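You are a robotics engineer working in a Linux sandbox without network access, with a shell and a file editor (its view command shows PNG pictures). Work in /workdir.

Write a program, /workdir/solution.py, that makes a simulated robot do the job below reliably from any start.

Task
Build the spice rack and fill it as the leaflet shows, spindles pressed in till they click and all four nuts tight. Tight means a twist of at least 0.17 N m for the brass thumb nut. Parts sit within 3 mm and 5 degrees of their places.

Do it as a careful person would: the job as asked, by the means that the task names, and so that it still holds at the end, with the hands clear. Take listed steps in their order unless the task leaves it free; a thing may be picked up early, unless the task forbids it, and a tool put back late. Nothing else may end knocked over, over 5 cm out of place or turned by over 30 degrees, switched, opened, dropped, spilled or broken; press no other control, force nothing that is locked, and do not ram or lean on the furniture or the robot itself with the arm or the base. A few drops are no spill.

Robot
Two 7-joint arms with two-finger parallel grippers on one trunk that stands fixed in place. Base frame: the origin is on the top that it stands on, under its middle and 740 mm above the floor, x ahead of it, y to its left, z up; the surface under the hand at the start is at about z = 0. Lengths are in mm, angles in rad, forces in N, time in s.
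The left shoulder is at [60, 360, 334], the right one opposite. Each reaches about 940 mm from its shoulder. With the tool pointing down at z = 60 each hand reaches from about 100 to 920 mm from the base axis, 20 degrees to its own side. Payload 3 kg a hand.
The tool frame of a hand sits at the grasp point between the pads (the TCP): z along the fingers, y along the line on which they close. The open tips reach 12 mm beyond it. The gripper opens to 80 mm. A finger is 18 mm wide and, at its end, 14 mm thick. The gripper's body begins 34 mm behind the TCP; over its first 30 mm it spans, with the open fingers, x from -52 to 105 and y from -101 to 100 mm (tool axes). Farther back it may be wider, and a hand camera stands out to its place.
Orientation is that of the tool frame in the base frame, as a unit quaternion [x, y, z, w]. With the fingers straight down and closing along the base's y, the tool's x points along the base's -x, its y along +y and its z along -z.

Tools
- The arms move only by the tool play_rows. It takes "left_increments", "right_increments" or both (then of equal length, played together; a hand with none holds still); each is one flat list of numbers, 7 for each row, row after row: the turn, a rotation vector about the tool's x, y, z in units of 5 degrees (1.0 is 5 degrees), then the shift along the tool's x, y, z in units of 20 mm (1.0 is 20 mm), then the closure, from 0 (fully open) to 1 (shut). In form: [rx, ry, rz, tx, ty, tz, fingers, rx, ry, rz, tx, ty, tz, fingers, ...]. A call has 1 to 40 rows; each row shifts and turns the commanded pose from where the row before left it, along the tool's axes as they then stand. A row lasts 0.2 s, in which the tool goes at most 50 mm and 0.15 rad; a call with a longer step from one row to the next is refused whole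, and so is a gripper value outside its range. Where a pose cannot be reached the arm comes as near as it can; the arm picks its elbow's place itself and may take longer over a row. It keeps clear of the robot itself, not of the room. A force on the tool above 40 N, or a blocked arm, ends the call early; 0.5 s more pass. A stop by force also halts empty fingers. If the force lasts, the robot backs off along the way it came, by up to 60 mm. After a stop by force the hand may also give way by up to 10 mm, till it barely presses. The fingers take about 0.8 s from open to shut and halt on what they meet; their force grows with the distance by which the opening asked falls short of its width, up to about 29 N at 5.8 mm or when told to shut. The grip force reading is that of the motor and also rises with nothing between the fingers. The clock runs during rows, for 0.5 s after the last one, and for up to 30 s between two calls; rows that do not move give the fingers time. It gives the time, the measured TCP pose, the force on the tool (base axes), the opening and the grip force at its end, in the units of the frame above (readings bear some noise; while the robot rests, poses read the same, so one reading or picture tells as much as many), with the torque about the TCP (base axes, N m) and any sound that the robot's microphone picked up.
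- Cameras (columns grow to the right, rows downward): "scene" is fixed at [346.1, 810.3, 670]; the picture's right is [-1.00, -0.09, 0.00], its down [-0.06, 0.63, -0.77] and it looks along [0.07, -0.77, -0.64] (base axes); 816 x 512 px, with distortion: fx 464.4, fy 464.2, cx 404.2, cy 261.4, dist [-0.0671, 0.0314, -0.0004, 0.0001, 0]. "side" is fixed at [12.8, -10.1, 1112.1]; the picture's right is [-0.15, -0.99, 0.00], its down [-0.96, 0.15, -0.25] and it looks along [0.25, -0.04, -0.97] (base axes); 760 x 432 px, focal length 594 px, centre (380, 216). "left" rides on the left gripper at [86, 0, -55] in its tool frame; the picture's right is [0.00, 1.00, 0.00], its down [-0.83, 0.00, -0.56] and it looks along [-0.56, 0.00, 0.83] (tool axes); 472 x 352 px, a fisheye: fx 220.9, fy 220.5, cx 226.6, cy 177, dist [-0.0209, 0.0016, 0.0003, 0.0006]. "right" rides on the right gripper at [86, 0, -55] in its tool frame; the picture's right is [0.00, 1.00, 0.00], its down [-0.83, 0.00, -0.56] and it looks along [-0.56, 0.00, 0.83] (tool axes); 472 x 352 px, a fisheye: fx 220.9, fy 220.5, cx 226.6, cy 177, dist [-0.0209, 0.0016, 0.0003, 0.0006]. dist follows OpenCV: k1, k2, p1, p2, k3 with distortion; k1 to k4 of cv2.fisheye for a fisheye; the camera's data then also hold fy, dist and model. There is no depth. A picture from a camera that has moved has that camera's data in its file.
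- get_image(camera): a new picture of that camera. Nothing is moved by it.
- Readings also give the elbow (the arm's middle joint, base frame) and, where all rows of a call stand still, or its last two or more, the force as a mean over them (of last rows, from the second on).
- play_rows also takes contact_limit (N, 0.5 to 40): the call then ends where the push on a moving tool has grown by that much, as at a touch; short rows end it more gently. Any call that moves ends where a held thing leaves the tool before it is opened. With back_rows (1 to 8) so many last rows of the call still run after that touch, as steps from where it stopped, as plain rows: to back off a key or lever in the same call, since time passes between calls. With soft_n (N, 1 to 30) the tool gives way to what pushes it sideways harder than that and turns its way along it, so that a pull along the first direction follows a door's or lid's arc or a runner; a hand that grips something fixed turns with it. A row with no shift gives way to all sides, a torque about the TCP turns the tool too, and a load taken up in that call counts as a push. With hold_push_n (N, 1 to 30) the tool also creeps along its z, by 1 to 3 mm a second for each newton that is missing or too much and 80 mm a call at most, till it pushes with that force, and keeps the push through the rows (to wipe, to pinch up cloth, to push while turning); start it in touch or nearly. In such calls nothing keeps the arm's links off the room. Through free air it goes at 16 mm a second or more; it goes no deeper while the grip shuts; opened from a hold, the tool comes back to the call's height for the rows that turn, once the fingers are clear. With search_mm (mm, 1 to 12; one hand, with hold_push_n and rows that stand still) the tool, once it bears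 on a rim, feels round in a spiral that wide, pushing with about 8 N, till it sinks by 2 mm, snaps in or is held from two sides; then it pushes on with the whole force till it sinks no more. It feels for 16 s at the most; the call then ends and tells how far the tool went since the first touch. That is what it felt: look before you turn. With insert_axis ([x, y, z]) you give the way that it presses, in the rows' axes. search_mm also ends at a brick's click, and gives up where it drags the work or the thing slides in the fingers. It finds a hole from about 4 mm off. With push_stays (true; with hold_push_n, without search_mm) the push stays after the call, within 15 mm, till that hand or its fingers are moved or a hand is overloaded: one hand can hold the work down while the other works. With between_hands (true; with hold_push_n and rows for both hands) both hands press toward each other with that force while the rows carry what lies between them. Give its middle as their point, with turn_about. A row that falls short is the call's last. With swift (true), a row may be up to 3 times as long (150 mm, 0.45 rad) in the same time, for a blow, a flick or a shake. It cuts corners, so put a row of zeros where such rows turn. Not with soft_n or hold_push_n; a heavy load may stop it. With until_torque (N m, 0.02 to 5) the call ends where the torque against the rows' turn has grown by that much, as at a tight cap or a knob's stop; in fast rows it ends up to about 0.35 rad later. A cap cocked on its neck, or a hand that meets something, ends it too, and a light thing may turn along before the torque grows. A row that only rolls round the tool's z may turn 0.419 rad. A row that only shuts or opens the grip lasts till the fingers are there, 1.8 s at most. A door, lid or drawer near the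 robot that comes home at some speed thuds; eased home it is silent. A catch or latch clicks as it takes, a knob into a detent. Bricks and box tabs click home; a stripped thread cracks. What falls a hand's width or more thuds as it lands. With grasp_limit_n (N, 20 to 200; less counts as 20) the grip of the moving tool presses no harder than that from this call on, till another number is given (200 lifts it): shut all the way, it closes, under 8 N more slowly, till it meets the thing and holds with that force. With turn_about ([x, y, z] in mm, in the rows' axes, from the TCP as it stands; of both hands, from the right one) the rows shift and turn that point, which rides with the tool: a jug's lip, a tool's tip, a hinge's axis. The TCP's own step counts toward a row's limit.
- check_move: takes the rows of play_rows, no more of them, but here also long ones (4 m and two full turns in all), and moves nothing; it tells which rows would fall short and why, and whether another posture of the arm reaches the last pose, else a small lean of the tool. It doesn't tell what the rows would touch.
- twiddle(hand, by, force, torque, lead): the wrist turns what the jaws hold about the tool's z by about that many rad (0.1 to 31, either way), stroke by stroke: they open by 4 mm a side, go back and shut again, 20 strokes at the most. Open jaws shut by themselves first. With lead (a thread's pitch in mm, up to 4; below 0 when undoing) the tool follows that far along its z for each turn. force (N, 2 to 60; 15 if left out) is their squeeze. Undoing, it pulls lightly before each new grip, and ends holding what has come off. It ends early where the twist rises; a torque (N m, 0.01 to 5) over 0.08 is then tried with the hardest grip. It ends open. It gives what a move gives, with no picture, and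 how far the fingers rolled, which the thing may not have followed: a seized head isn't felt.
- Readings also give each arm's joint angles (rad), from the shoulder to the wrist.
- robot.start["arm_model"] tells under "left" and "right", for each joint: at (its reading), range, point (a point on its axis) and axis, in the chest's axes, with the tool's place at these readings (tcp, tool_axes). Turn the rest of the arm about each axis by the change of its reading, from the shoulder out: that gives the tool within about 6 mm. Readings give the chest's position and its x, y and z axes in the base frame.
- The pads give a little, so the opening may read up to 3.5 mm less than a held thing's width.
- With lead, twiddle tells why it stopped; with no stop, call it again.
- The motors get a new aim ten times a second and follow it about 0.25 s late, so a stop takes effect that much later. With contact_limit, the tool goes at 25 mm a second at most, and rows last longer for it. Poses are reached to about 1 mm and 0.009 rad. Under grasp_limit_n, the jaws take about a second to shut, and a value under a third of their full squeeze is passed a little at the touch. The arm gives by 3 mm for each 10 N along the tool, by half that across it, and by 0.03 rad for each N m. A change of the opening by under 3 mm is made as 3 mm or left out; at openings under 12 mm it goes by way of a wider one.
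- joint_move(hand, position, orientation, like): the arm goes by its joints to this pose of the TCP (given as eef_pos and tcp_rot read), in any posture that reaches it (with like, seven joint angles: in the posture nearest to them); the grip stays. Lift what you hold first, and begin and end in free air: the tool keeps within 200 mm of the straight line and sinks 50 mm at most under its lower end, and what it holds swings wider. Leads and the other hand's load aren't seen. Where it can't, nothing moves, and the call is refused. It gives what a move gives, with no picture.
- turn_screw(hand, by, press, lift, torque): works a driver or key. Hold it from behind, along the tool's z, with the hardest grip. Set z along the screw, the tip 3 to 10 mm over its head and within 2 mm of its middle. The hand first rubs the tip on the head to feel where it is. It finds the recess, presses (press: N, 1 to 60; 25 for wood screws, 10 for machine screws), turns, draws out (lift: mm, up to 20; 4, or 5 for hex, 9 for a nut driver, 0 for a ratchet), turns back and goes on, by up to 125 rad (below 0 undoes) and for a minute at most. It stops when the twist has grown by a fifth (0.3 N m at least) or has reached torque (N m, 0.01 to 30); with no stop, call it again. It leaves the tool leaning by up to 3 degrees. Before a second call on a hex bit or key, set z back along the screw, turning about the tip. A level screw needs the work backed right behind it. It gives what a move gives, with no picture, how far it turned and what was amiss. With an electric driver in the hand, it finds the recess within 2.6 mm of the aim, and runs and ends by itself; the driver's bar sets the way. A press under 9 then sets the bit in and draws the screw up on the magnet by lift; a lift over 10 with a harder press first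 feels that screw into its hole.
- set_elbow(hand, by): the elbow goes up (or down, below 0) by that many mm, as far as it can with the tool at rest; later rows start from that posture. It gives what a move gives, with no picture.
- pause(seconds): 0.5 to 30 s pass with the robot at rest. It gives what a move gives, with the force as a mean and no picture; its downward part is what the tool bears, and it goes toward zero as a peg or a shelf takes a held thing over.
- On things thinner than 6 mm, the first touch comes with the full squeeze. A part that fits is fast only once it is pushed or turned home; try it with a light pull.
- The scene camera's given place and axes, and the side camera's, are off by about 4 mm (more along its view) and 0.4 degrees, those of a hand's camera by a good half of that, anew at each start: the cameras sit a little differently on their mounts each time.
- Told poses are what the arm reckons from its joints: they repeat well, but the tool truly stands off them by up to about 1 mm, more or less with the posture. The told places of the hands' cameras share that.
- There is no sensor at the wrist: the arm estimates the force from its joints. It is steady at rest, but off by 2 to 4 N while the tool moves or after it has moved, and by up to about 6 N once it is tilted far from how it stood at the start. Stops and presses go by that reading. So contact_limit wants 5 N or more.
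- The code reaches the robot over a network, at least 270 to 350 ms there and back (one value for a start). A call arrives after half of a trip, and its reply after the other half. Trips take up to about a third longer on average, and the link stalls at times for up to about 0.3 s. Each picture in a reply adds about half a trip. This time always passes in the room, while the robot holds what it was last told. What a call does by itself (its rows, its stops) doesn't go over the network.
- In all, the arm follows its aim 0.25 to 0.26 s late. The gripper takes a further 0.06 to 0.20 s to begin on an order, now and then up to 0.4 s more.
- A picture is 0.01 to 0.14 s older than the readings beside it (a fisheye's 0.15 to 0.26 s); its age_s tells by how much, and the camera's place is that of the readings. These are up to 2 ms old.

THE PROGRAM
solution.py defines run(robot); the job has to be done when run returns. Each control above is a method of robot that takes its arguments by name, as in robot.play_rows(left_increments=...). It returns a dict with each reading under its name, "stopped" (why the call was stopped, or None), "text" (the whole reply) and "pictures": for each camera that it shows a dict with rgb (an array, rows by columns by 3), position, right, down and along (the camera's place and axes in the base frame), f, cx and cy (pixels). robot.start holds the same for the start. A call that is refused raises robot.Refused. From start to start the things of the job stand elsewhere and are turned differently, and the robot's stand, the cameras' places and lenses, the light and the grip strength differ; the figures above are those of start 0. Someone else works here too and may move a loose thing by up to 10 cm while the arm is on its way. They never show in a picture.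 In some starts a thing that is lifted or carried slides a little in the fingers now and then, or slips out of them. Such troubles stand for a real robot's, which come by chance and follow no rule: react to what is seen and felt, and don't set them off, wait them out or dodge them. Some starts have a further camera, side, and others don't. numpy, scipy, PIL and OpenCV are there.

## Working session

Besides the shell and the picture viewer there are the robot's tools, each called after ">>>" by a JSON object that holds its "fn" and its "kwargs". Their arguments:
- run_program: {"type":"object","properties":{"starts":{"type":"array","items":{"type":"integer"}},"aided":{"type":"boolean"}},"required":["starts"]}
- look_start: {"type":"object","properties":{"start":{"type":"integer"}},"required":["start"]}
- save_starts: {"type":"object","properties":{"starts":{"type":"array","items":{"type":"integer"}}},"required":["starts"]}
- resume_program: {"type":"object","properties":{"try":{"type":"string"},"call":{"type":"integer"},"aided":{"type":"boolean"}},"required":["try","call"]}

Start 0 reads:
time: 0.0
left_eef_pos: [696.4, 44.7, 292.4]
left_tcp_rot: [-0.001, 1.0, 0.0, 0.0]
left_ft_force: [0.0, 0.0, 0.0]
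left_ft_torque: [0.0, 0.0, 0.0]
left_opening: 80.0
left_grip_force: 0.0
left_joint angles: [0.433, 0.546, 0.035, 1.395, -0.021, 1.201, 0.471]
left_elbow: [272.1, 259.1, 561.1]
right_eef_pos: [488.3, -323.1, 348.2]
right_tcp_rot: [-0.001, 1.0, 0.0, 0.0]
right_ft_force: [0.0, 0.0, 0.0]
right_ft_torque: [0.0, 0.0, 0.0]
right_opening: 80.0
right_grip_force: 0.0
right_joint angles: [-0.003, -0.372, 0.082, 2.417, 0.033, 1.094, 0.058]
right_elbow: [22.0, -353.0, 658.0]
chest position: [0.0, 0.1, 334.2]
chest axes: [[1.0, 0.0004, 0.0], [-0.0004, 1.0, 0.0], [0.0, 0.0, 1.0]]
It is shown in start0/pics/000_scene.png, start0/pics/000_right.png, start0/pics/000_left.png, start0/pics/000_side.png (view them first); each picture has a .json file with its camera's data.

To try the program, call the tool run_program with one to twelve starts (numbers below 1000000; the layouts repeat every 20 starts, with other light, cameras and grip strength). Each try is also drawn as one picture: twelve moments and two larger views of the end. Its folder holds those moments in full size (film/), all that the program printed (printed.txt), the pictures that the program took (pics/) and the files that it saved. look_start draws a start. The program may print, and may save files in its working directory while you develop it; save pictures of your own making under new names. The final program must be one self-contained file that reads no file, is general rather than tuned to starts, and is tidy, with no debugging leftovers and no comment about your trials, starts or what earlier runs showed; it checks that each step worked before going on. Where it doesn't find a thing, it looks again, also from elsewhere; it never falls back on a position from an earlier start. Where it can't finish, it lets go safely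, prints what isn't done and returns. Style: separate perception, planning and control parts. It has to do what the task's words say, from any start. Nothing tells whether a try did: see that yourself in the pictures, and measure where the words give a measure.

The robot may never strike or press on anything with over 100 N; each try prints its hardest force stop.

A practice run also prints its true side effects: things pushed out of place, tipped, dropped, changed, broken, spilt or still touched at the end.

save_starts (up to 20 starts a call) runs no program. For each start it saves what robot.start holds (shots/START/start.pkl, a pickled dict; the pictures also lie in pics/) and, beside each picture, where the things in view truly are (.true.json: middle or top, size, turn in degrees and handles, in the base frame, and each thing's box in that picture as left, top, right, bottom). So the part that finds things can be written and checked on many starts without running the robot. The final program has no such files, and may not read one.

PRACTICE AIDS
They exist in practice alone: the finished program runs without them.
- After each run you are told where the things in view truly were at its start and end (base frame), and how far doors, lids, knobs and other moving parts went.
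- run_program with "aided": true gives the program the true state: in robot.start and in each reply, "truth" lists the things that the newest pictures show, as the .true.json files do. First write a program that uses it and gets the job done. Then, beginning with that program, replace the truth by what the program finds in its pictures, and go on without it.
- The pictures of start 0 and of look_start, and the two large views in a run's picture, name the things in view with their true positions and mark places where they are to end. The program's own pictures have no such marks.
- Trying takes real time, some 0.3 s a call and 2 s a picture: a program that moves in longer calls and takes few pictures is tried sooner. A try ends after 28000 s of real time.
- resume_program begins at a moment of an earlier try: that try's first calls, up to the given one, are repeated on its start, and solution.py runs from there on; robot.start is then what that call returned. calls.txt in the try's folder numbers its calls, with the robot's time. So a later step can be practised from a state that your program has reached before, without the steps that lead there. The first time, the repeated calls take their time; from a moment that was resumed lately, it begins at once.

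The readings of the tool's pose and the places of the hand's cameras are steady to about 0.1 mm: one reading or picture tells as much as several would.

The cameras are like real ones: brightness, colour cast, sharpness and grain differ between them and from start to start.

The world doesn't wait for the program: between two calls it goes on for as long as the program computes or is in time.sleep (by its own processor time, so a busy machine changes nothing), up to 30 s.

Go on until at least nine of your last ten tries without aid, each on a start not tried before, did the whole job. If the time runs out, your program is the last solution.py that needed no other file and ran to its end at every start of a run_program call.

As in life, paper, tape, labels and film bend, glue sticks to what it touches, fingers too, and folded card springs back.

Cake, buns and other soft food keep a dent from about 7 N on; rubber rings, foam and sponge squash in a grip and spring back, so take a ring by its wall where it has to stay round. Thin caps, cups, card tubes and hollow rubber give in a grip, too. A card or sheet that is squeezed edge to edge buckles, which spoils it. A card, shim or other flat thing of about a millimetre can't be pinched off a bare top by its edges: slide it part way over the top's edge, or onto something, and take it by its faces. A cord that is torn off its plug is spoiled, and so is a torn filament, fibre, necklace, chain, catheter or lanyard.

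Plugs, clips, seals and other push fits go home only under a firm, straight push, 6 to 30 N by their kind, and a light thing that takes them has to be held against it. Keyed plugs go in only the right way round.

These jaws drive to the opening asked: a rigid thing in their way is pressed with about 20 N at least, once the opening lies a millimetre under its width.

```bash
cd /workdir; ls -laR . | head -60; nproc; free -g; python3 -c "import numpy, scipy, cv2, PIL; print(numpy.__version__, scipy.__version__, cv2.__version__)"; pip list 2>/dev/null | head -50
```

```text
.:
total 16
drwxr-xr-x  4 agent agent 4096 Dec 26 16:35 .
drwxr-xr-x 22 root  root  4096 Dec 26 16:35 ..
drwxr-xr-x  2 agent agent 4096 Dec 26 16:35 pics
drwxr-xr-x  3 agent agent 4096 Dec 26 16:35 start0

./pics:
total 8
drwxr-xr-x 2 agent agent 4096 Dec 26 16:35 .
drwxr-xr-x 4 agent agent 4096 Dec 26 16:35 ..

./start0:
total 12
drwxr-xr-x 3 agent agent 4096 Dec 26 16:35 .
drwxr-xr-x 4 agent agent 4096 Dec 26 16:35 ..
drwxr-xr-x 2 agent agent 4096 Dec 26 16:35 pics

./start0/pics:
total 1616
drwxr-xr-x 2 agent agent   4096 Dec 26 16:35 .
drwxr-xr-x 3 agent agent   4096 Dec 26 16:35 ..
-rw-r--r-- 1 agent agent    267 Jan  1  1970 000_left.json
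-rw-r--r-- 1 agent agent 230884 Jan  1  1970 000_left.png
-rw-r--r-- 1 agent agent    269 Jan  1  1970 000_right.json
-rw-r--r-- 1 agent agent 255090 Jan  1  1970 000_right.png
-rw-r--r-- 1 agent agent    274 Jan  1  1970 000_scene.json
-rw-r--r-- 1 agent agent 595643 Jan  1  1970 000_scene.png
-rw-r--r-- 1 agent agent    196 Jan  1  1970 000_side.json
-rw-r--r-- 1 agent agent 540129 Jan  1  1970 000_side.png
2
               total        used        free      shared  buff/cache   available
Mem:               3           0           3           0           0           3
Swap:              0           0           0
2.3.5 1.16.1 4.12.0
```

View /workdir/start0/pics/000_scene.png

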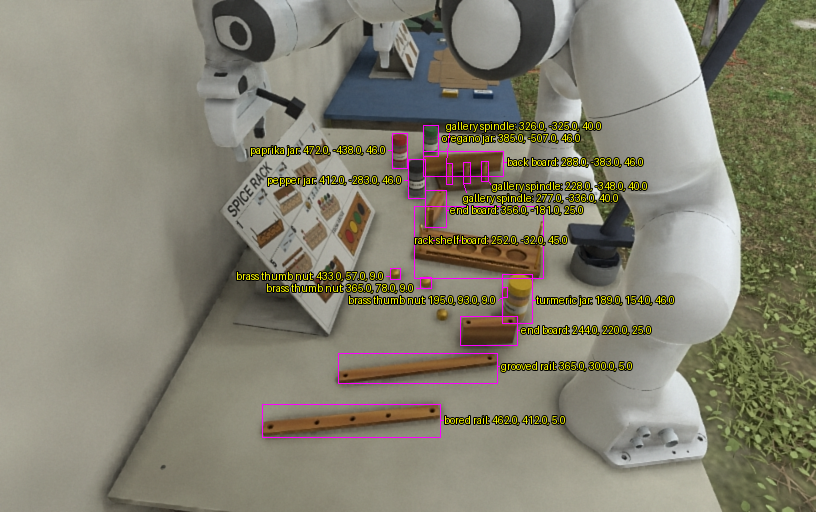

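View /workdir/start0/pics/000_side.png

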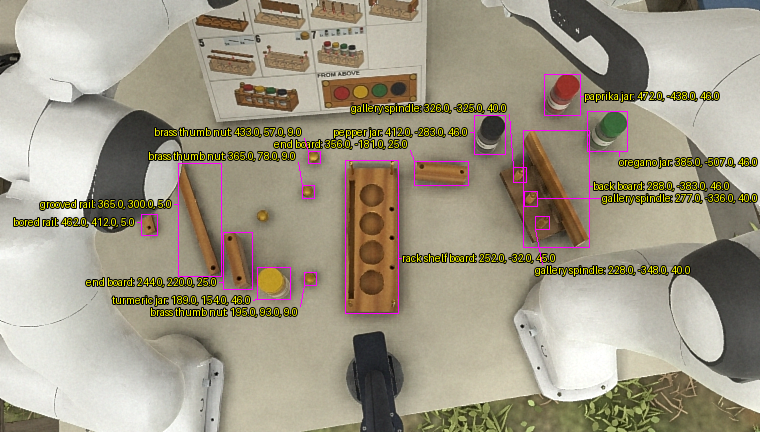

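View /workdir/start0/pics/000_left.png

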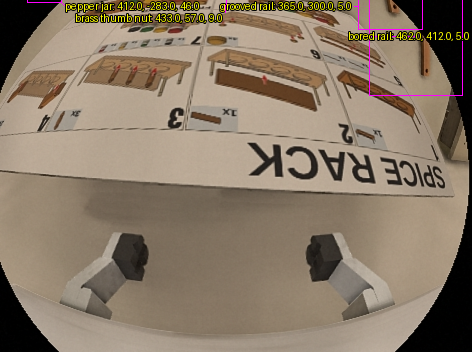

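View /workdir/start0/pics/000_right.png

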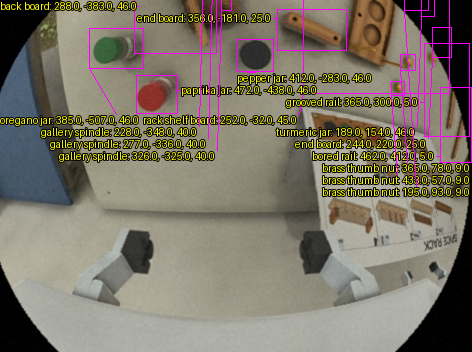

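>>> {"fn": "save_starts", "kwargs": {"starts": [0,1,2,3,4,5,6,7,8,9,10,11,12,13,14,15,16,17,18,19]}}

```text
shots/0: start.pkl, pics/000_scene.true.json, pics/000_right.true.json, pics/000_left.true.json, pics/000_side.true.json
shots/1: start.pkl, pics/000_scene.true.json, pics/000_right.true.json, pics/000_left.true.json, pics/000_side.true.json
shots/2: start.pkl, pics/000_scene.true.json, pics/000_right.true.json, pics/000_left.true.json, pics/000_side.true.json
shots/3: start.pkl, pics/000_scene.true.json, pics/000_right.true.json, pics/000_left.true.json, pics/000_side.true.json
shots/4: start.pkl, pics/000_scene.true.json, pics/000_right.true.json, pics/000_left.true.json, pics/000_side.true.json
shots/5: start.pkl, pics/000_scene.true.json, pics/000_right.true.json, pics/000_left.true.json, pics/000_side.true.json
shots/6: start.pkl, pics/000_scene.true.json, pics/000_right.true.json, pics/000_left.true.json, pics/000_side.true.json
shots/7: start.pkl, pics/000_scene.true.json, pics/000_right.true.json, pics/000_left.true.json, pics/000_side.true.json
shots/8: start.pkl, pics/000_scene.true.json, pics/000_right.true.json, pics/000_left.true.json, pics/000_side.true.json
shots/9: start.pkl, pics/000_scene.true.json, pics/000_right.true.json, pics/000_left.true.json, pics/000_side.true.json
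shots/10: start.pkl, pics/000_scene.true.json, pics/000_right.true.json, pics/000_left.true.json, pics/000_side.true.json
shots/11: start.pkl, pics/000_scene.true.json, pics/000_right.true.json, pics/000_left.true.json, pics/000_side.true.json
shots/12: start.pkl, pics/000_scene.true.json, pics/000_right.true.json, pics/000_left.true.json, pics/000_side.true.json
shots/13: start.pkl, pics/000_scene.true.json, pics/000_right.true.json, pics/000_left.true.json, pics/000_side.true.json
shots/14: start.pkl, pics/000_scene.true.json, pics/000_right.true.json, pics/000_left.true.json, pics/000_side.true.json
shots/15: start.pkl, pics/000_scene.true.json, pics/000_right.true.json, pics/000_left.true.json, pics/000_side.true.json
shots/16: start.pkl, pics/000_scene.true.json, pics/000_right.true.json, pics/000_left.true.json, pics/000_side.true.json
shots/17: start.pkl, pics/000_scene.true.json, pics/000_right.true.json, pics/000_left.true.json, pics/000_side.true.json
shots/18: start.pkl, pics/000_scene.true.json, pics/000_right.true.json, pics/000_left.true.json, pics/000_side.true.json
shots/19: start.pkl, pics/000_scene.true.json, pics/000_right.true.json, pics/000_left.true.json, pics/000_side.true.json
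```

```bash
cd /workdir; cat start0/pics/*.json; ls shots shots/0 shots/0/pics
```

```text
{"position": [610.6, 44.7, 346.9], "right": [-0.0009, 1.0, 0.0005], "down": [0.8277, 0.0005, 0.5611], "along": [0.5611, 0.0009, -0.8277], "f": 220.9, "cx": 226.6, "cy": 177.0, "fy": 220.5, "dist": [-0.0209, 0.0016, 0.0003, 0.0006], "model": "fisheye", "age_s": 0.232}{"position": [403.1, -323.4, 403.1], "right": [-0.0011, 1.0, -0.0002], "down": [0.8274, 0.001, 0.5615], "along": [0.5615, 0.0005, -0.8274], "f": 220.9, "cx": 226.6, "cy": 177.0, "fy": 220.5, "dist": [-0.0209, 0.0016, 0.0003, 0.0006], "model": "fisheye", "age_s": 0.224}{"position": [346.1, 810.3, 670.0], "right": [-0.9961, -0.0881, 0.0], "down": [-0.056, 0.6337, -0.7715], "along": [0.0679, -0.7685, -0.6362], "f": 464.4, "cx": 404.2, "cy": 261.4, "fy": 464.2, "dist": [-0.0671, 0.0314, -0.0004, 0.0001, 0], "model": "radial", "age_s": 0.032}{"position": [12.8, -10.1, 1112.1], "right": [-0.1503, -0.9886, 0.0], "down": [-0.9572, 0.1455, -0.2503], "along": [0.2475, -0.0376, -0.9682], "f": 593.5, "cx": 380.0, "cy": 216.0, "age_s": 0.082}shots:
0
1
10
11
12
13
14
15
16
17
18
19
2
3
4
5
6
7
8
9

shots/0:
pics
start.pkl

shots/0/pics:
000_left.json
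000_left.png
000_left.true.json
000_right.json
000_right.png
000_right.true.json
000_scene.json
000_scene.png
000_scene.true.json
000_side.json
000_side.png
000_side.true.json
```

```bash
cd /workdir; cat shots/0/pics/000_scene.true.json; echo; python3 -c "
import pickle
d=pickle.load(open('shots/0/start.pkl','rb'))
for k,v in d.items():
    if k=='pictures':
        for c,p in v.items(): print(c,{a:(b if a!='rgb' else b.shape) for a,b in p.items()})
    else: print(k, v)
"
```

```text
{"time_s": 0.0, "things": [{"name": "rack shelf board", "centre": [252.0, -32.0, 45.0], "size": [276.0, 96.0, 89.0], "yaw": -9.0, "tilt": 0, "foot_top_z": [0.0, 89.0], "box": [414, 206, 543, 278]}, {"name": "end board", "centre": [244.0, 220.0, 25.0], "size": [22.0, 96.0, 50.0], "yaw": 98.0, "tilt": 0, "foot_top_z": [0.0, 50.0], "box": [460, 316, 517, 345]}, {"name": "end board", "centre": [356.0, -181.0, 25.0], "size": [22.0, 96.0, 50.0], "yaw": -16.0, "tilt": 0, "foot_top_z": [0.0, 50.0], "box": [425, 190, 446, 227]}, {"name": "bored rail", "centre": [462.0, 412.0, 5.0], "size": [276.0, 20.0, 10.0], "yaw": -168.0, "tilt": 0, "foot_top_z": [0.0, 10.0], "box": [262, 404, 440, 437]}, {"name": "grooved rail", "centre": [365.0, 300.0, 5.0], "size": [276.0, 20.0, 10.0], "yaw": 14.0, "tilt": 0, "foot_top_z": [0.0, 10.0], "box": [338, 353, 497, 383]}, {"name": "back board", "centre": [288.0, -383.0, 46.0], "size": [226.0, 9.0, 60.0], "yaw": 14.0, "tilt": 0, "foot_top_z": [16.0, 76.0], "box": [423, 151, 503, 176]}, {"name": "paprika jar", "centre": [472.0, -438.0, 46.0], "size": [44.0, 44.0, 92.0], "yaw": -28.0, "tilt": 0, "foot_top_z": [0.0, 92.0], "box": [392, 133, 407, 168]}, {"name": "turmeric jar", "centre": [189.0, 154.0, 46.0], "size": [44.0, 44.0, 92.0], "yaw": 121.0, "tilt": 0, "foot_top_z":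 [0.0, 92.0], "box": [502, 274, 532, 323]}, {"name": "oregano jar", "centre": [385.0, -507.0, 46.0], "size": [44.0, 44.0, 92.0], "yaw": 46.0, "tilt": 0, "foot_top_z": [0.0, 92.0], "box": [423, 125, 438, 156]}, {"name": "pepper jar", "centre": [412.0, -283.0, 46.0], "size": [44.0, 44.0, 92.0], "yaw": -167.0, "tilt": 0, "foot_top_z": [0.0, 92.0], "box": [408, 159, 425, 198]}, {"name": "gallery spindle", "centre": [228.0, -348.0, 40.0], "size": [14.0, 14.0, 68.0], "yaw": -76.0, "tilt": 0, "foot_top_z": [6.0, 74.0], "box": [481, 161, 488, 181]}, {"name": "gallery spindle", "centre": [277.0, -336.0, 40.0], "size": [14.0, 14.0, 68.0], "yaw": -76.0, "tilt": 0, "foot_top_z": [6.0, 74.0], "box": [463, 162, 470, 183]}, {"name": "gallery spindle", "centre": [326.0, -325.0, 40.0], "size": [14.0, 14.0, 68.0], "yaw": -76.0, "tilt": 0, "foot_top_z": [6.0, 74.0], "box": [446, 163, 452, 184]}, {"name": "brass thumb nut", "centre": [365.0, 78.0, 9.0], "size": [22.0, 22.0, 17.0], "yaw": 70.0, "tilt": 0, "foot_top_z": [0.0, 17.0], "box": [420, 277, 431, 288]}, {"name": "brass thumb nut", "centre": [433.0, 57.0, 9.0], "size": [22.0, 22.0, 17.0], "yaw": -80.0, "tilt": 0, "foot_top_z": [0.0, 17.0], "box": [390, 268, 400, 279]}, {"name": "brass thumb nut", "centre": [195.0, 93.0, 9.0], "size": [22.0, 22.0, 17.0], "yaw": 92.0, "tilt": 0, "foot_top_z": [0.0, 17.0], "box": [502, 287, 507, 297]}]}
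stopped None
text time: 0.0
left_eef_pos: [696.4, 44.7, 292.4]
left_tcp_rot: [-0.001, 1.0, 0.0, 0.0]
left_ft_force: [0.0, 0.0, 0.0]
left_ft_torque: [0.0, 0.0, 0.0]
left_opening: 80.0
left_grip_force: 0.0
left_joint angles: [0.433, 0.546, 0.035, 1.395, -0.021, 1.201, 0.471]
left_elbow: [272.1, 259.1, 561.1]
right_eef_pos: [488.3, -323.1, 348.2]
right_tcp_rot: [-0.001, 1.0, 0.0, 0.0]
right_ft_force: [0.0, 0.0, 0.0]
right_ft_torque: [0.0, 0.0, 0.0]
right_opening: 80.0
right_grip_force: 0.0
right_joint angles: [-0.003, -0.372, 0.082, 2.417, 0.033, 1.094, 0.058]
right_elbow: [22.0, -353.0, 658.0]
chest position: [0.0, 0.1, 334.2]
chest axes: [[1.0, 0.0004, 0.0], [-0.0004, 1.0, 0.0], [0.0, 0.0, 1.0]]
time 0.0
left_eef_pos [696.4, 44.7, 292.4]
left_tcp_rot [-0.001, 1.0, 0.0, 0.0]
left_ft_force [0.0, 0.0, 0.0]
left_ft_torque [0.0, 0.0, 0.0]
left_opening 80.0
left_grip_force 0.0
left_joint angles [0.433, 0.546, 0.035, 1.395, -0.021, 1.201, 0.471]
left_elbow [272.1, 259.1, 561.1]
right_eef_pos [488.3, -323.1, 348.2]
right_tcp_rot [-0.001, 1.0, 0.0, 0.0]
right_ft_force [0.0, 0.0, 0.0]
right_ft_torque [0.0, 0.0, 0.0]
right_opening 80.0
right_grip_force 0.0
right_joint angles [-0.003, -0.372, 0.082, 2.417, 0.033, 1.094, 0.058]
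right_elbow [22.0, -353.0, 658.0]
chest position [0.0, 0.1, 334.2]
chest axes [[1.0, 0.0004, 0.0], [-0.0004, 1.0, 0.0], [0.0, 0.0, 1.0]]
scene {'position': array([346.1, 810.3, 670. ]), 'right': array([-0.9961, -0.0881,  0.    ]), 'down': array([-0.056 ,  0.6337, -0.7715]), 'along': array([ 0.0679, -0.7685, -0.6362]), 'f': 464.4, 'cx': 404.2, 'cy': 261.4, 'fy': 464.2, 'dist': array([-0.0671,  0.0314, -0.0004,  0.0001,  0.    ]), 'model': 'radial', 'age_s': 0.032, 'rgb': (512, 816, 3)}
right {'position': array([ 403.1, -323.4,  403.1]), 'right': array([-1.1e-03,  1.0e+00, -2.0e-04]), 'down': array([0.8274, 0.001 , 0.5615]), 'along': array([ 5.615e-01,  5.000e-04, -8.274e-01]), 'f': 220.9, 'cx': 226.6, 'cy': 177.0, 'fy': 220.5, 'dist': array([-0.0209,  0.0016,  0.0003,  0.0006]), 'model': 'fisheye', 'age_s': 0.224, 'rgb': (352, 472, 3)}
left {'position': array([610.6,  44.7, 346.9]), 'right': array([-9.e-04,  1.e+00,  5.e-04]), 'down': array([8.277e-01, 5.000e-04, 5.611e-01]), 'along': array([ 0.5611,  0.0009, -0.8277]), 'f': 220.9, 'cx': 226.6, 'cy': 177.0, 'fy': 220.5, 'dist': array([-0.0209,  0.0016,  0.0003,  0.0006]), 'model': 'fisheye', 'age_s': 0.232, 'rgb': (352, 472, 3)}
side {'position': array([  12.8,  -10.1, 1112.1]), 'right': array([-0.1503, -0.9886,  0.    ]), 'down': array([-0.9572,  0.1455, -0.2503]), 'along': array([ 0.2475, -0.0376, -0.9682]), 'f': 593.5, 'cx': 380.0, 'cy': 216.0, 'age_s': 0.082, 'rgb': (432, 760, 3)}
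arm_model {'left': {'at': [0.43337, 0.54594, 0.0356, 1.39522, -0.02025, 1.20114, 0.47176], 'range': [[-2.86234, 2.86234], [-1.72788, 1.72788], [-2.86234, 2.86234], [0.10472, 3.03687], [-2.86234, 2.86234], [-0.57596, 3.12414], [-3.64774, 2.07694]], 'point': [[60.0, 360.0, 0.0], [60.0, 360.0, 0.0], [208.9, 291.1, 270.1], [271.6, 258.9, 227.3], [618.0, 84.3, 165.4], [618.0, 84.3, 165.4], [696.4, 44.4, 58.4]], 'axis': [[0.0, 0.0, -1.0], [0.4199, 0.9076, 0.0], [-0.4712, 0.218, -0.8547], [0.4473, 0.8942, -0.0185], [-0.8308, 0.4231, 0.3615], [0.4539, 0.8911, 0.0003], [0.0002, -0.0004, 1.0]], 'slides': [False, False, False, False, False, False, False], 'tcp': [696.4, 44.5, -41.6], 'tool_axes': [[-1.0, -0.0007, 0.0002], [-0.0007, 1.0, 0.0004], [-0.0002, 0.0004, -1.0]]}, 'right': {'at': [-0.00279, -0.37123, 0.08168, 2.41798, 0.03281, 1.09362, 0.05725], 'range': [[-2.86234, 2.86234], [-1.72788, 1.72788], [-2.86234, 2.86234], [0.10472, 3.03687], [-2.86234, 2.86234], [-0.57596, 3.12414], [-3.64774, 2.07694]], 'point': [[60.0, -360.0, 0.0], [60.0, -360.0, 0.0], [-54.6, -359.7, 294.5], [22.0, -353.2, 324.3], [400.2, -328.4, 221.3], [400.2, -328.4, 221.3], [488.1, -323.3, 114.4]], 'axis': [[0.0, 0.0, 1.0], [0.0028, 1.0, 0.0], [-0.3627, 0.001, 0.9319], [-0.0733, 0.9969, -0.0296], [0.8869, 0.0515, -0.459], [-0.0583, 0.9983, -0.0005], [0.0003, -0.0005, -1.0]], 'slides': [False, False, False, False, False, False, False], 'tcp': [488.1, -323.4, 14.4], 'tool_axes': [[-1.0, -0.001, -0.0003], [-0.001, 1.0, -0.0005], [0.0003, -0.0005, -1.0]]}}
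```

```bash
cd /workdir; mkdir -p dev; cat > dev/common.py <<'E'
import pickle, json, glob, numpy as np, cv2
from PIL import Image
def load(s): return pickle.load(open(f'/workdir/shots/{s}/start.pkl','rb'))
def truth(s):
    T={}
    for f in glob.glob(f'/workdir/shots/{s}/pics/*.true.json'):
        for t in json.load(open(f))['things']:
            T[(t['name'],tuple(t['centre']))]=t
    return sorted(T.values(),key=lambda t:t['name'])
def save(name,img,scale=1):
    if scale!=1: img=cv2.resize(img,None,fx=scale,fy=scale,interpolation=cv2.INTER_CUBIC)
    Image.fromarray(np.ascontiguousarray(img).astype(np.uint8)).save('/workdir/dev/'+name)
E
cd dev; python3 -c "
from common import *
d=load(0)
p=d['pictures']
save('a.png',p['scene']['rgb'][100:350,200:560],4)
save('b.png',p['side']['rgb'][0:330,160:640],3)
save('c.png',p['left']['rgb'][::-1,::-1],3)
for s in range(20):
    d=load(s); print(s,list(d['pictures']),d['pictures']['scene']['position'],d['left_eef_pos'],d['right_eef_pos'],d['chest position'], d['arm_model']['left']['point'][0])
"
```

```text
0 ['scene', 'right', 'left', 'side'] [346.1 810.3 670. ] [696.4, 44.7, 292.4] [488.3, -323.1, 348.2] [0.0, 0.1, 334.2] [60.0, 360.0, 0.0]
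1 ['scene', 'right', 'left', 'side'] [  607.  -1037.3   770.3] [632.5, -31.3, 315.4] [69.3, -779.7, 280.6] [-0.0, 0.0, 334.1] [60.0, 360.0, 0.0]
2 ['scene', 'right', 'left', 'side'] [ 25.1 722.6 793.8] [497.4, 343.4, 372.0] [659.9, -121.6, 289.4] [-0.0, -0.2, 334.0] [60.0, 360.0, 0.0]
3 ['scene', 'right', 'left', 'side'] [432.7 755.4 700.4] [557.9, -46.6, 355.9] [355.0, -426.6, 304.5] [-0.1, 0.1, 334.1] [60.0, 360.0, 0.0]
4 ['scene', 'right', 'left', 'side'] [637.2 763.7 680.1] [557.4, 55.5, 330.5] [532.7, -443.7, 342.7] [0.1, -0.0, 333.8] [60.0, 360.0, 0.0]
5 ['scene', 'right', 'left', 'side'] [  56.9  -69.6 1171.8] [484.3, 22.8, 364.3] [468.1, -398.0, 276.0] [0.2, -0.1, 333.8] [60.0, 360.0, 0.0]
6 ['scene', 'right', 'left', 'side'] [ 22.5 859.2 813. ] [484.1, 465.6, 306.8] [683.2, -114.7, 284.8] [0.0, -0.1, 333.8] [60.0, 360.0, 0.0]
7 ['scene', 'right', 'left', 'side'] [ 56.8 750.7 891.3] [530.1, 333.5, 359.3] [677.7, -165.0, 291.3] [-0.0, 0.2, 334.0] [60.0, 360.0, 0.0]
8 ['scene', 'right', 'left', 'side'] [389.8 599.4 835.5] [513.4, -69.2, 362.8] [340.1, -478.5, 316.3] [0.2, 0.1, 334.0] [60.0, 360.0, 0.0]
9 ['scene', 'right', 'left', 'side'] [ 492.8 1084.1  525.5] [570.7, -103.2, 331.5] [407.3, -512.0, 292.7] [0.0, -0.0, 333.9] [60.0, 360.0, 0.0]
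10 ['scene', 'right', 'left', 'side'] [366.2 624.2 794. ] [552.0, -61.4, 311.6] [331.5, -456.4, 303.5] [0.1, 0.1, 333.8] [60.0, 360.0, 0.0]
11 ['scene', 'right', 'left', 'side'] [ 325.  1232.6  839.2] [557.0, 396.3, 334.9] [557.6, -114.7, 344.2] [-0.0, 0.0, 334.1] [60.0, 360.0, 0.0]
12 ['scene', 'right', 'left', 'side'] [  487.1 -1035.5   956.6] [544.7, 306.1, 293.7] [554.6, -59.9, 290.1] [0.1, 0.0, 334.1] [60.0, 360.0, 0.0]
13 ['scene', 'right', 'left', 'side'] [   8.  -108.2 1148.5] [554.6, -75.9, 291.0] [332.9, -504.7, 274.6] [-0.1, 0.0, 334.1] [60.0, 360.0, 0.0]
14 ['scene', 'right', 'left', 'side'] [ 191.8 1001.8  649.4] [508.5, 436.9, 274.4] [538.4, -53.9, 314.4] [-0.2, 0.3, 334.0] [60.0, 360.0, 0.0]
15 ['scene', 'right', 'left', 'side'] [ 99.2 801.1 664.1] [584.6, 296.3, 316.4] [560.1, -245.6, 302.8] [-0.3, -0.1, 334.0] [60.0, 360.0, 0.0]
16 ['scene', 'right', 'left', 'side'] [285.5 685.5 733.5] [554.1, -20.4, 280.4] [352.8, -437.5, 322.4] [0.1, 0.1, 334.1] [60.0, 360.0, 0.0]
17 ['scene', 'right', 'left', 'side'] [ 515.8 -984.   669.1] [552.8, -87.3, 328.1] [350.9, -433.4, 371.9] [-0.1, -0.2, 334.1] [60.0, 360.0, 0.0]
18 ['scene', 'right', 'left', 'side'] [336.2 853.3 857.2] [475.7, 399.4, 346.6] [643.8, -102.9, 325.2] [0.1, 0.1, 333.9] [60.0, 360.0, 0.0]
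19 ['scene', 'right', 'left', 'side'] [ 50.3 881.8 776.2] [506.2, 441.4, 270.7] [614.3, -12.6, 358.3] [-0.1, -0.1, 334.2] [60.0, 360.0, 0.0]
```

View /workdir/dev/a.png

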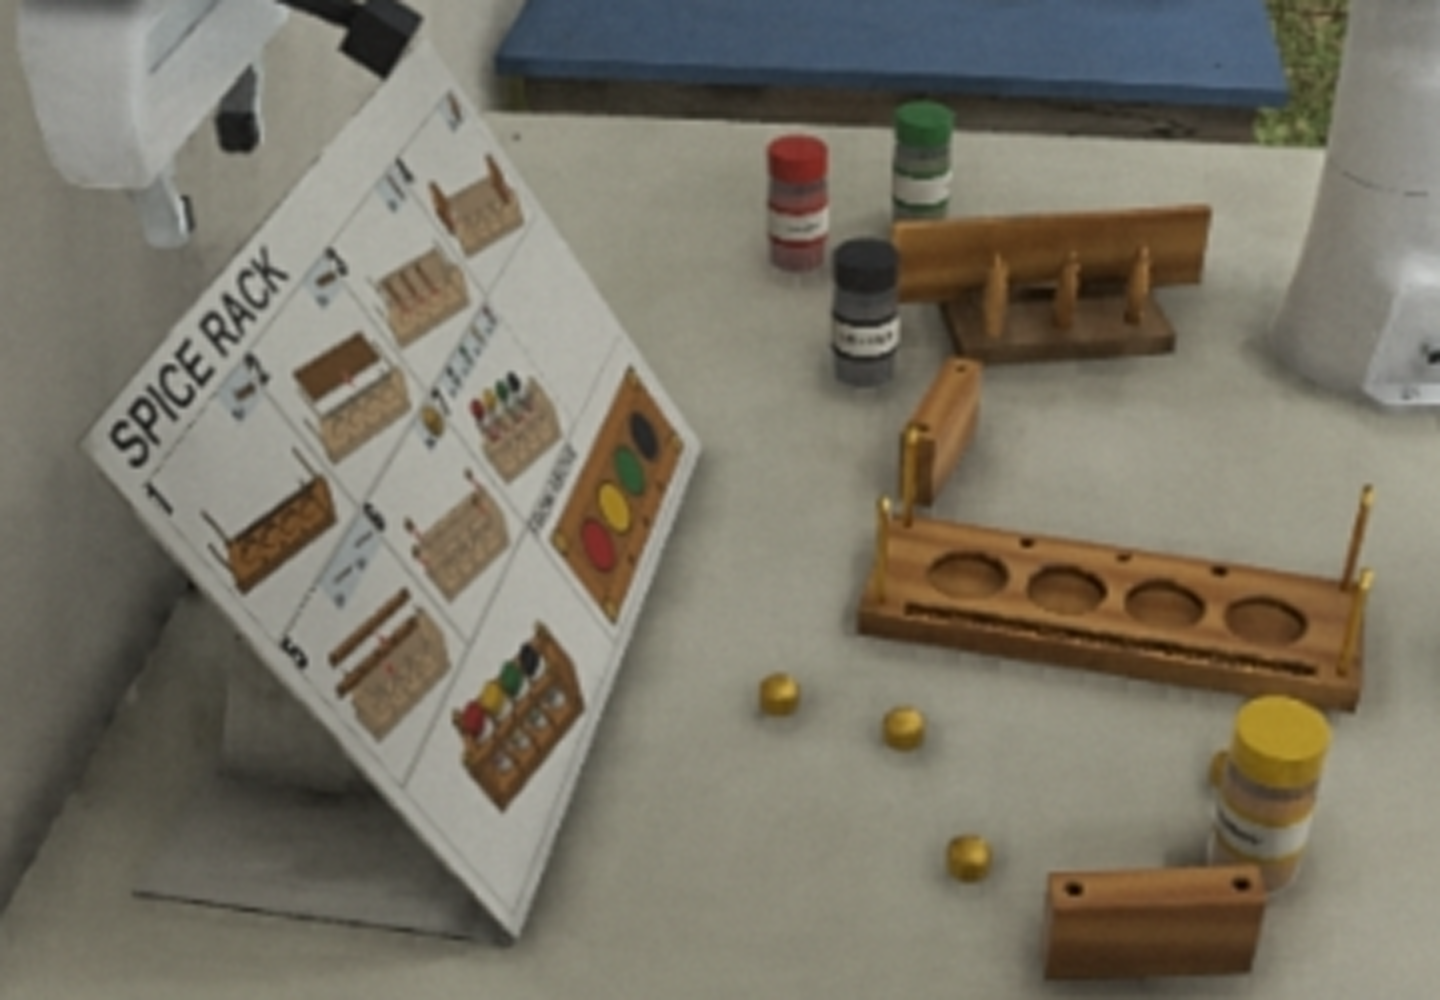

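View /workdir/dev/b.png

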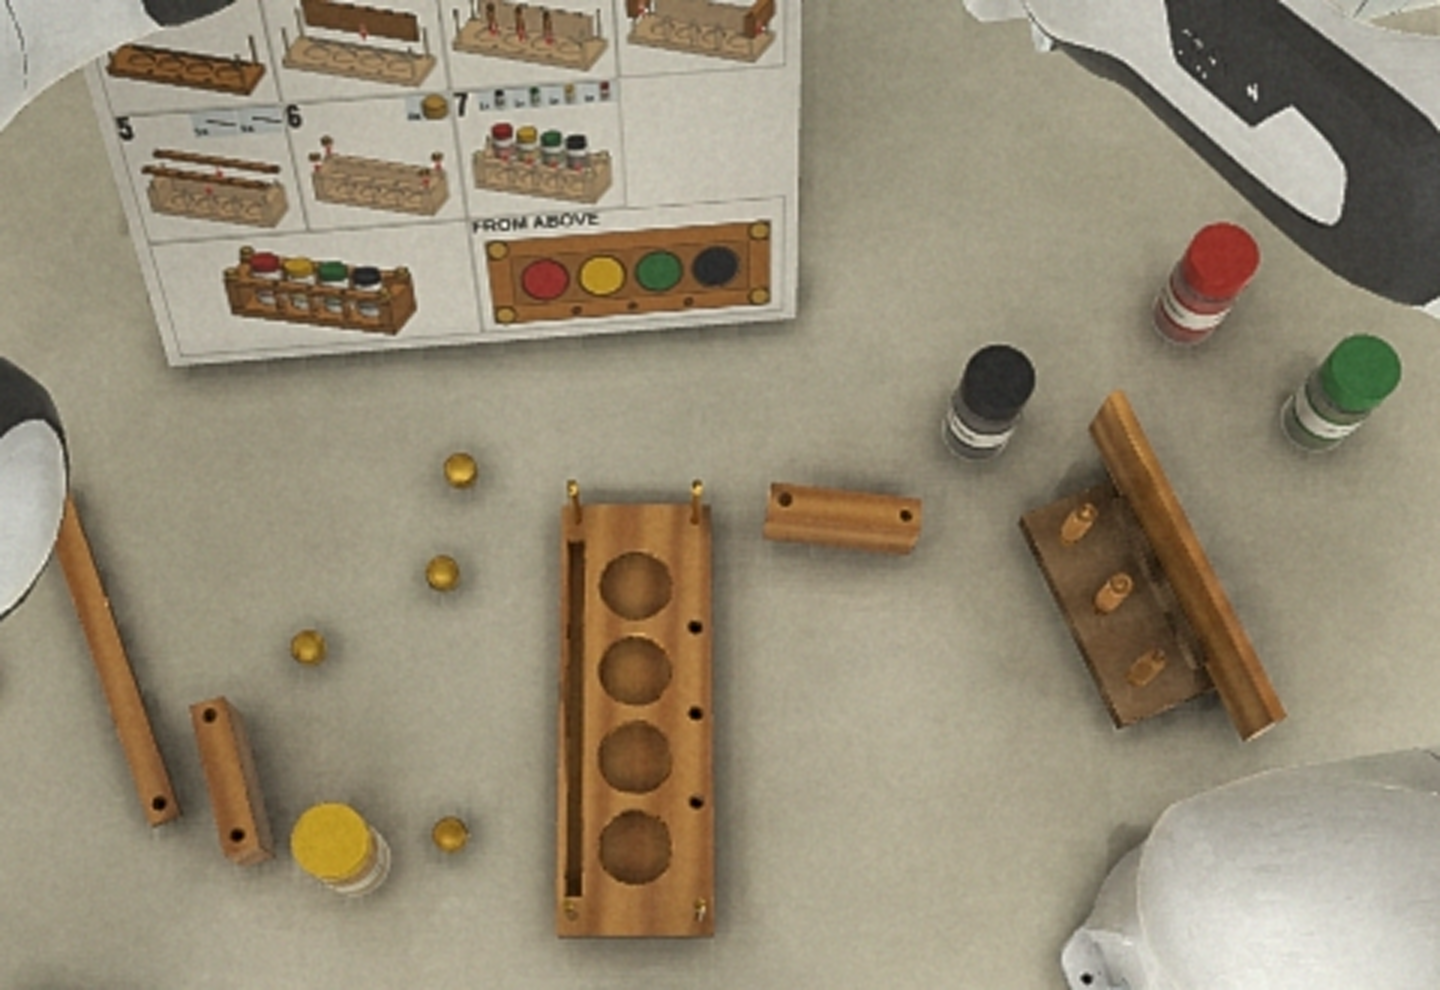

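View /workdir/dev/c.png

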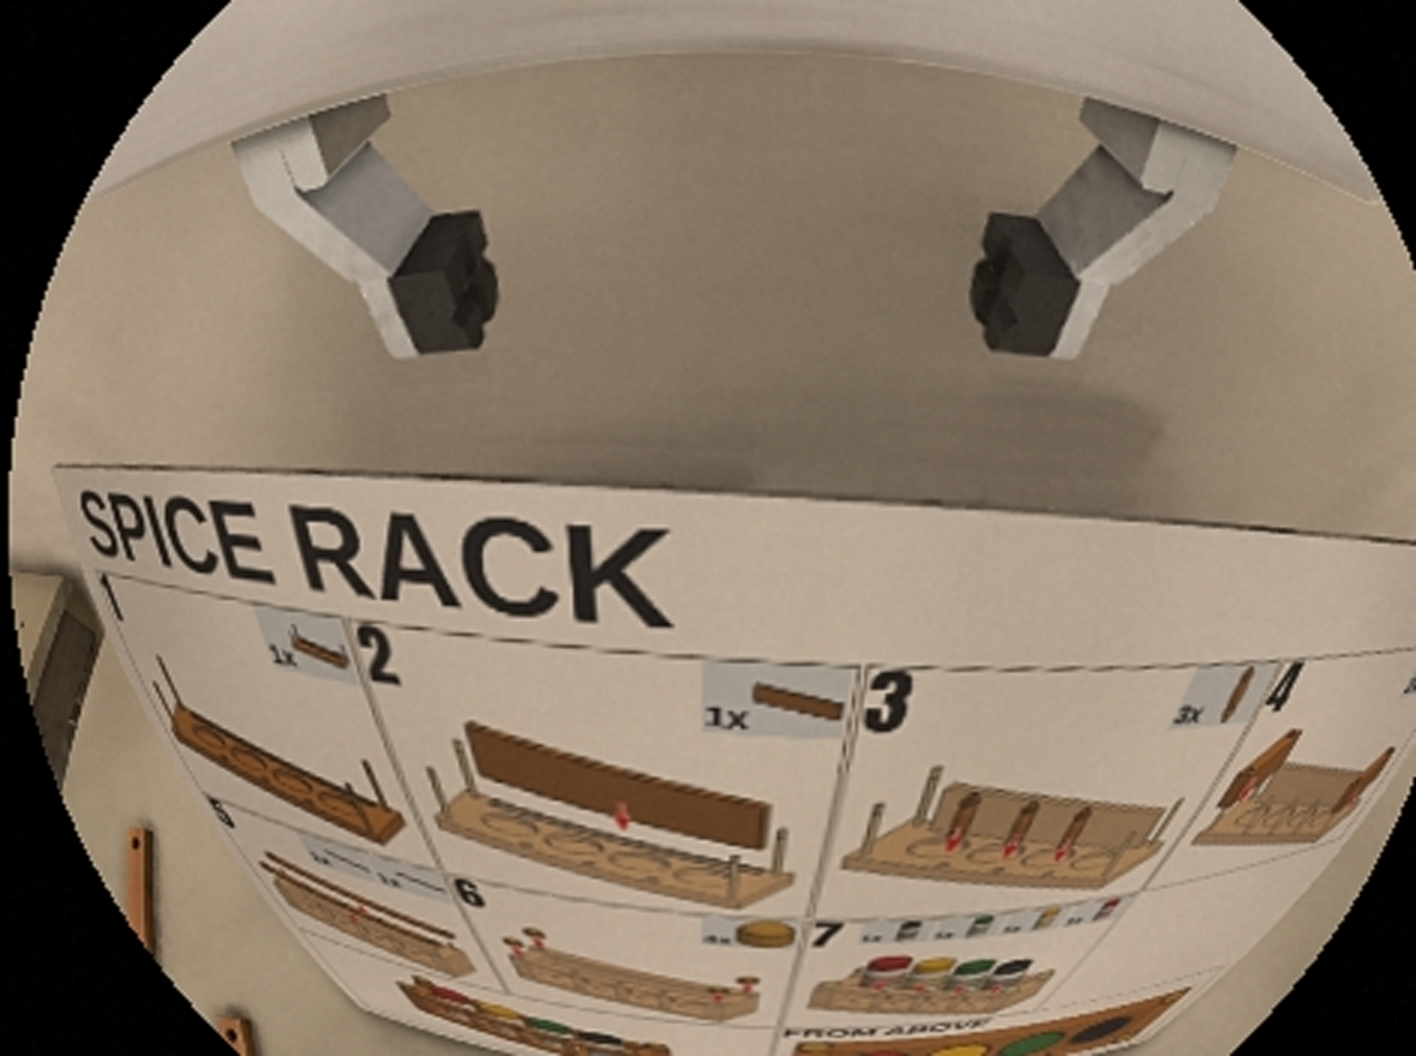

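```bash
cd /workdir/dev; python3 -c "
from common import *
for k in range(2):
  ims=[]
  for s in range(k*10,k*10+10):
    im=load(s)['pictures']['side']['rgb']
    print(s,im.shape, load(s)['pictures']['scene']['rgb'].shape, load(s)['pictures']['left']['rgb'].shape, load(s)['pictures']['side']['position'])
    im=cv2.resize(im,(660,376)).copy(); cv2.putText(im,str(s),(5,25),0,1,(255,0,0),2); ims.append(im)
  ims+= [ims[0]*0]*2
  save(f'm{k}.png',np.vstack([np.hstack(ims[i*3:i*3+3]) for i in range(4)]))
"
```

```text
0 (432, 760, 3) (512, 816, 3) (352, 472, 3) [  12.8  -10.1 1112.1]
1 (432, 760, 3) (512, 816, 3) (352, 472, 3) [-1072.6 -1572.1  1467.4]
2 (432, 760, 3) (512, 816, 3) (352, 472, 3) [  40.   111.  1107.4]
3 (432, 760, 3) (512, 816, 3) (352, 472, 3) [-101.1  133.9 1172. ]
4 (432, 760, 3) (512, 816, 3) (352, 472, 3) [-7.0000e-01  6.0100e+01  1.1755e+03]
5 (432, 760, 3) (512, 816, 3) (352, 472, 3) [ 437.3 -503.  1510.9]
6 (432, 760, 3) (512, 816, 3) (352, 472, 3) [ -40.6   48.4 1110.5]
7 (432, 760, 3) (512, 816, 3) (352, 472, 3) [  75.6   16.6 1105.8]
8 (432, 760, 3) (512, 816, 3) (352, 472, 3) [ -43.4  -89.8 1126.5]
9 (432, 760, 3) (512, 816, 3) (352, 472, 3) [ -14.3  -61.5 1130.1]
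10 (432, 760, 3) (512, 816, 3) (352, 472, 3) [ -71.9 -123.5 1135.5]
11 (432, 760, 3) (512, 816, 3) (352, 472, 3) [  52.4  124.9 1122.8]
12 (432, 760, 3) (512, 816, 3) (352, 472, 3) [ -39.    -9.6 1127.8]
13 (432, 760, 3) (512, 816, 3) (352, 472, 3) [ 522.8 -473.5 1483.6]
14 (432, 760, 3) (512, 816, 3) (352, 472, 3) [  84.   -41.5 1132.3]
15 (432, 760, 3) (512, 816, 3) (352, 472, 3) [  52.6  -29.6 1121.9]
16 (432, 760, 3) (512, 816, 3) (352, 472, 3) [ -64.6   41.1 1106.2]
17 (432, 760, 3) (512, 816, 3) (352, 472, 3) [  91.3 -243.6 1146.1]
18 (432, 760, 3) (512, 816, 3) (352, 472, 3) [  13.   -20.5 1122.6]
19 (432, 760, 3) (512, 816, 3) (352, 472, 3) [ 212.5   73.8 1149.9]
```

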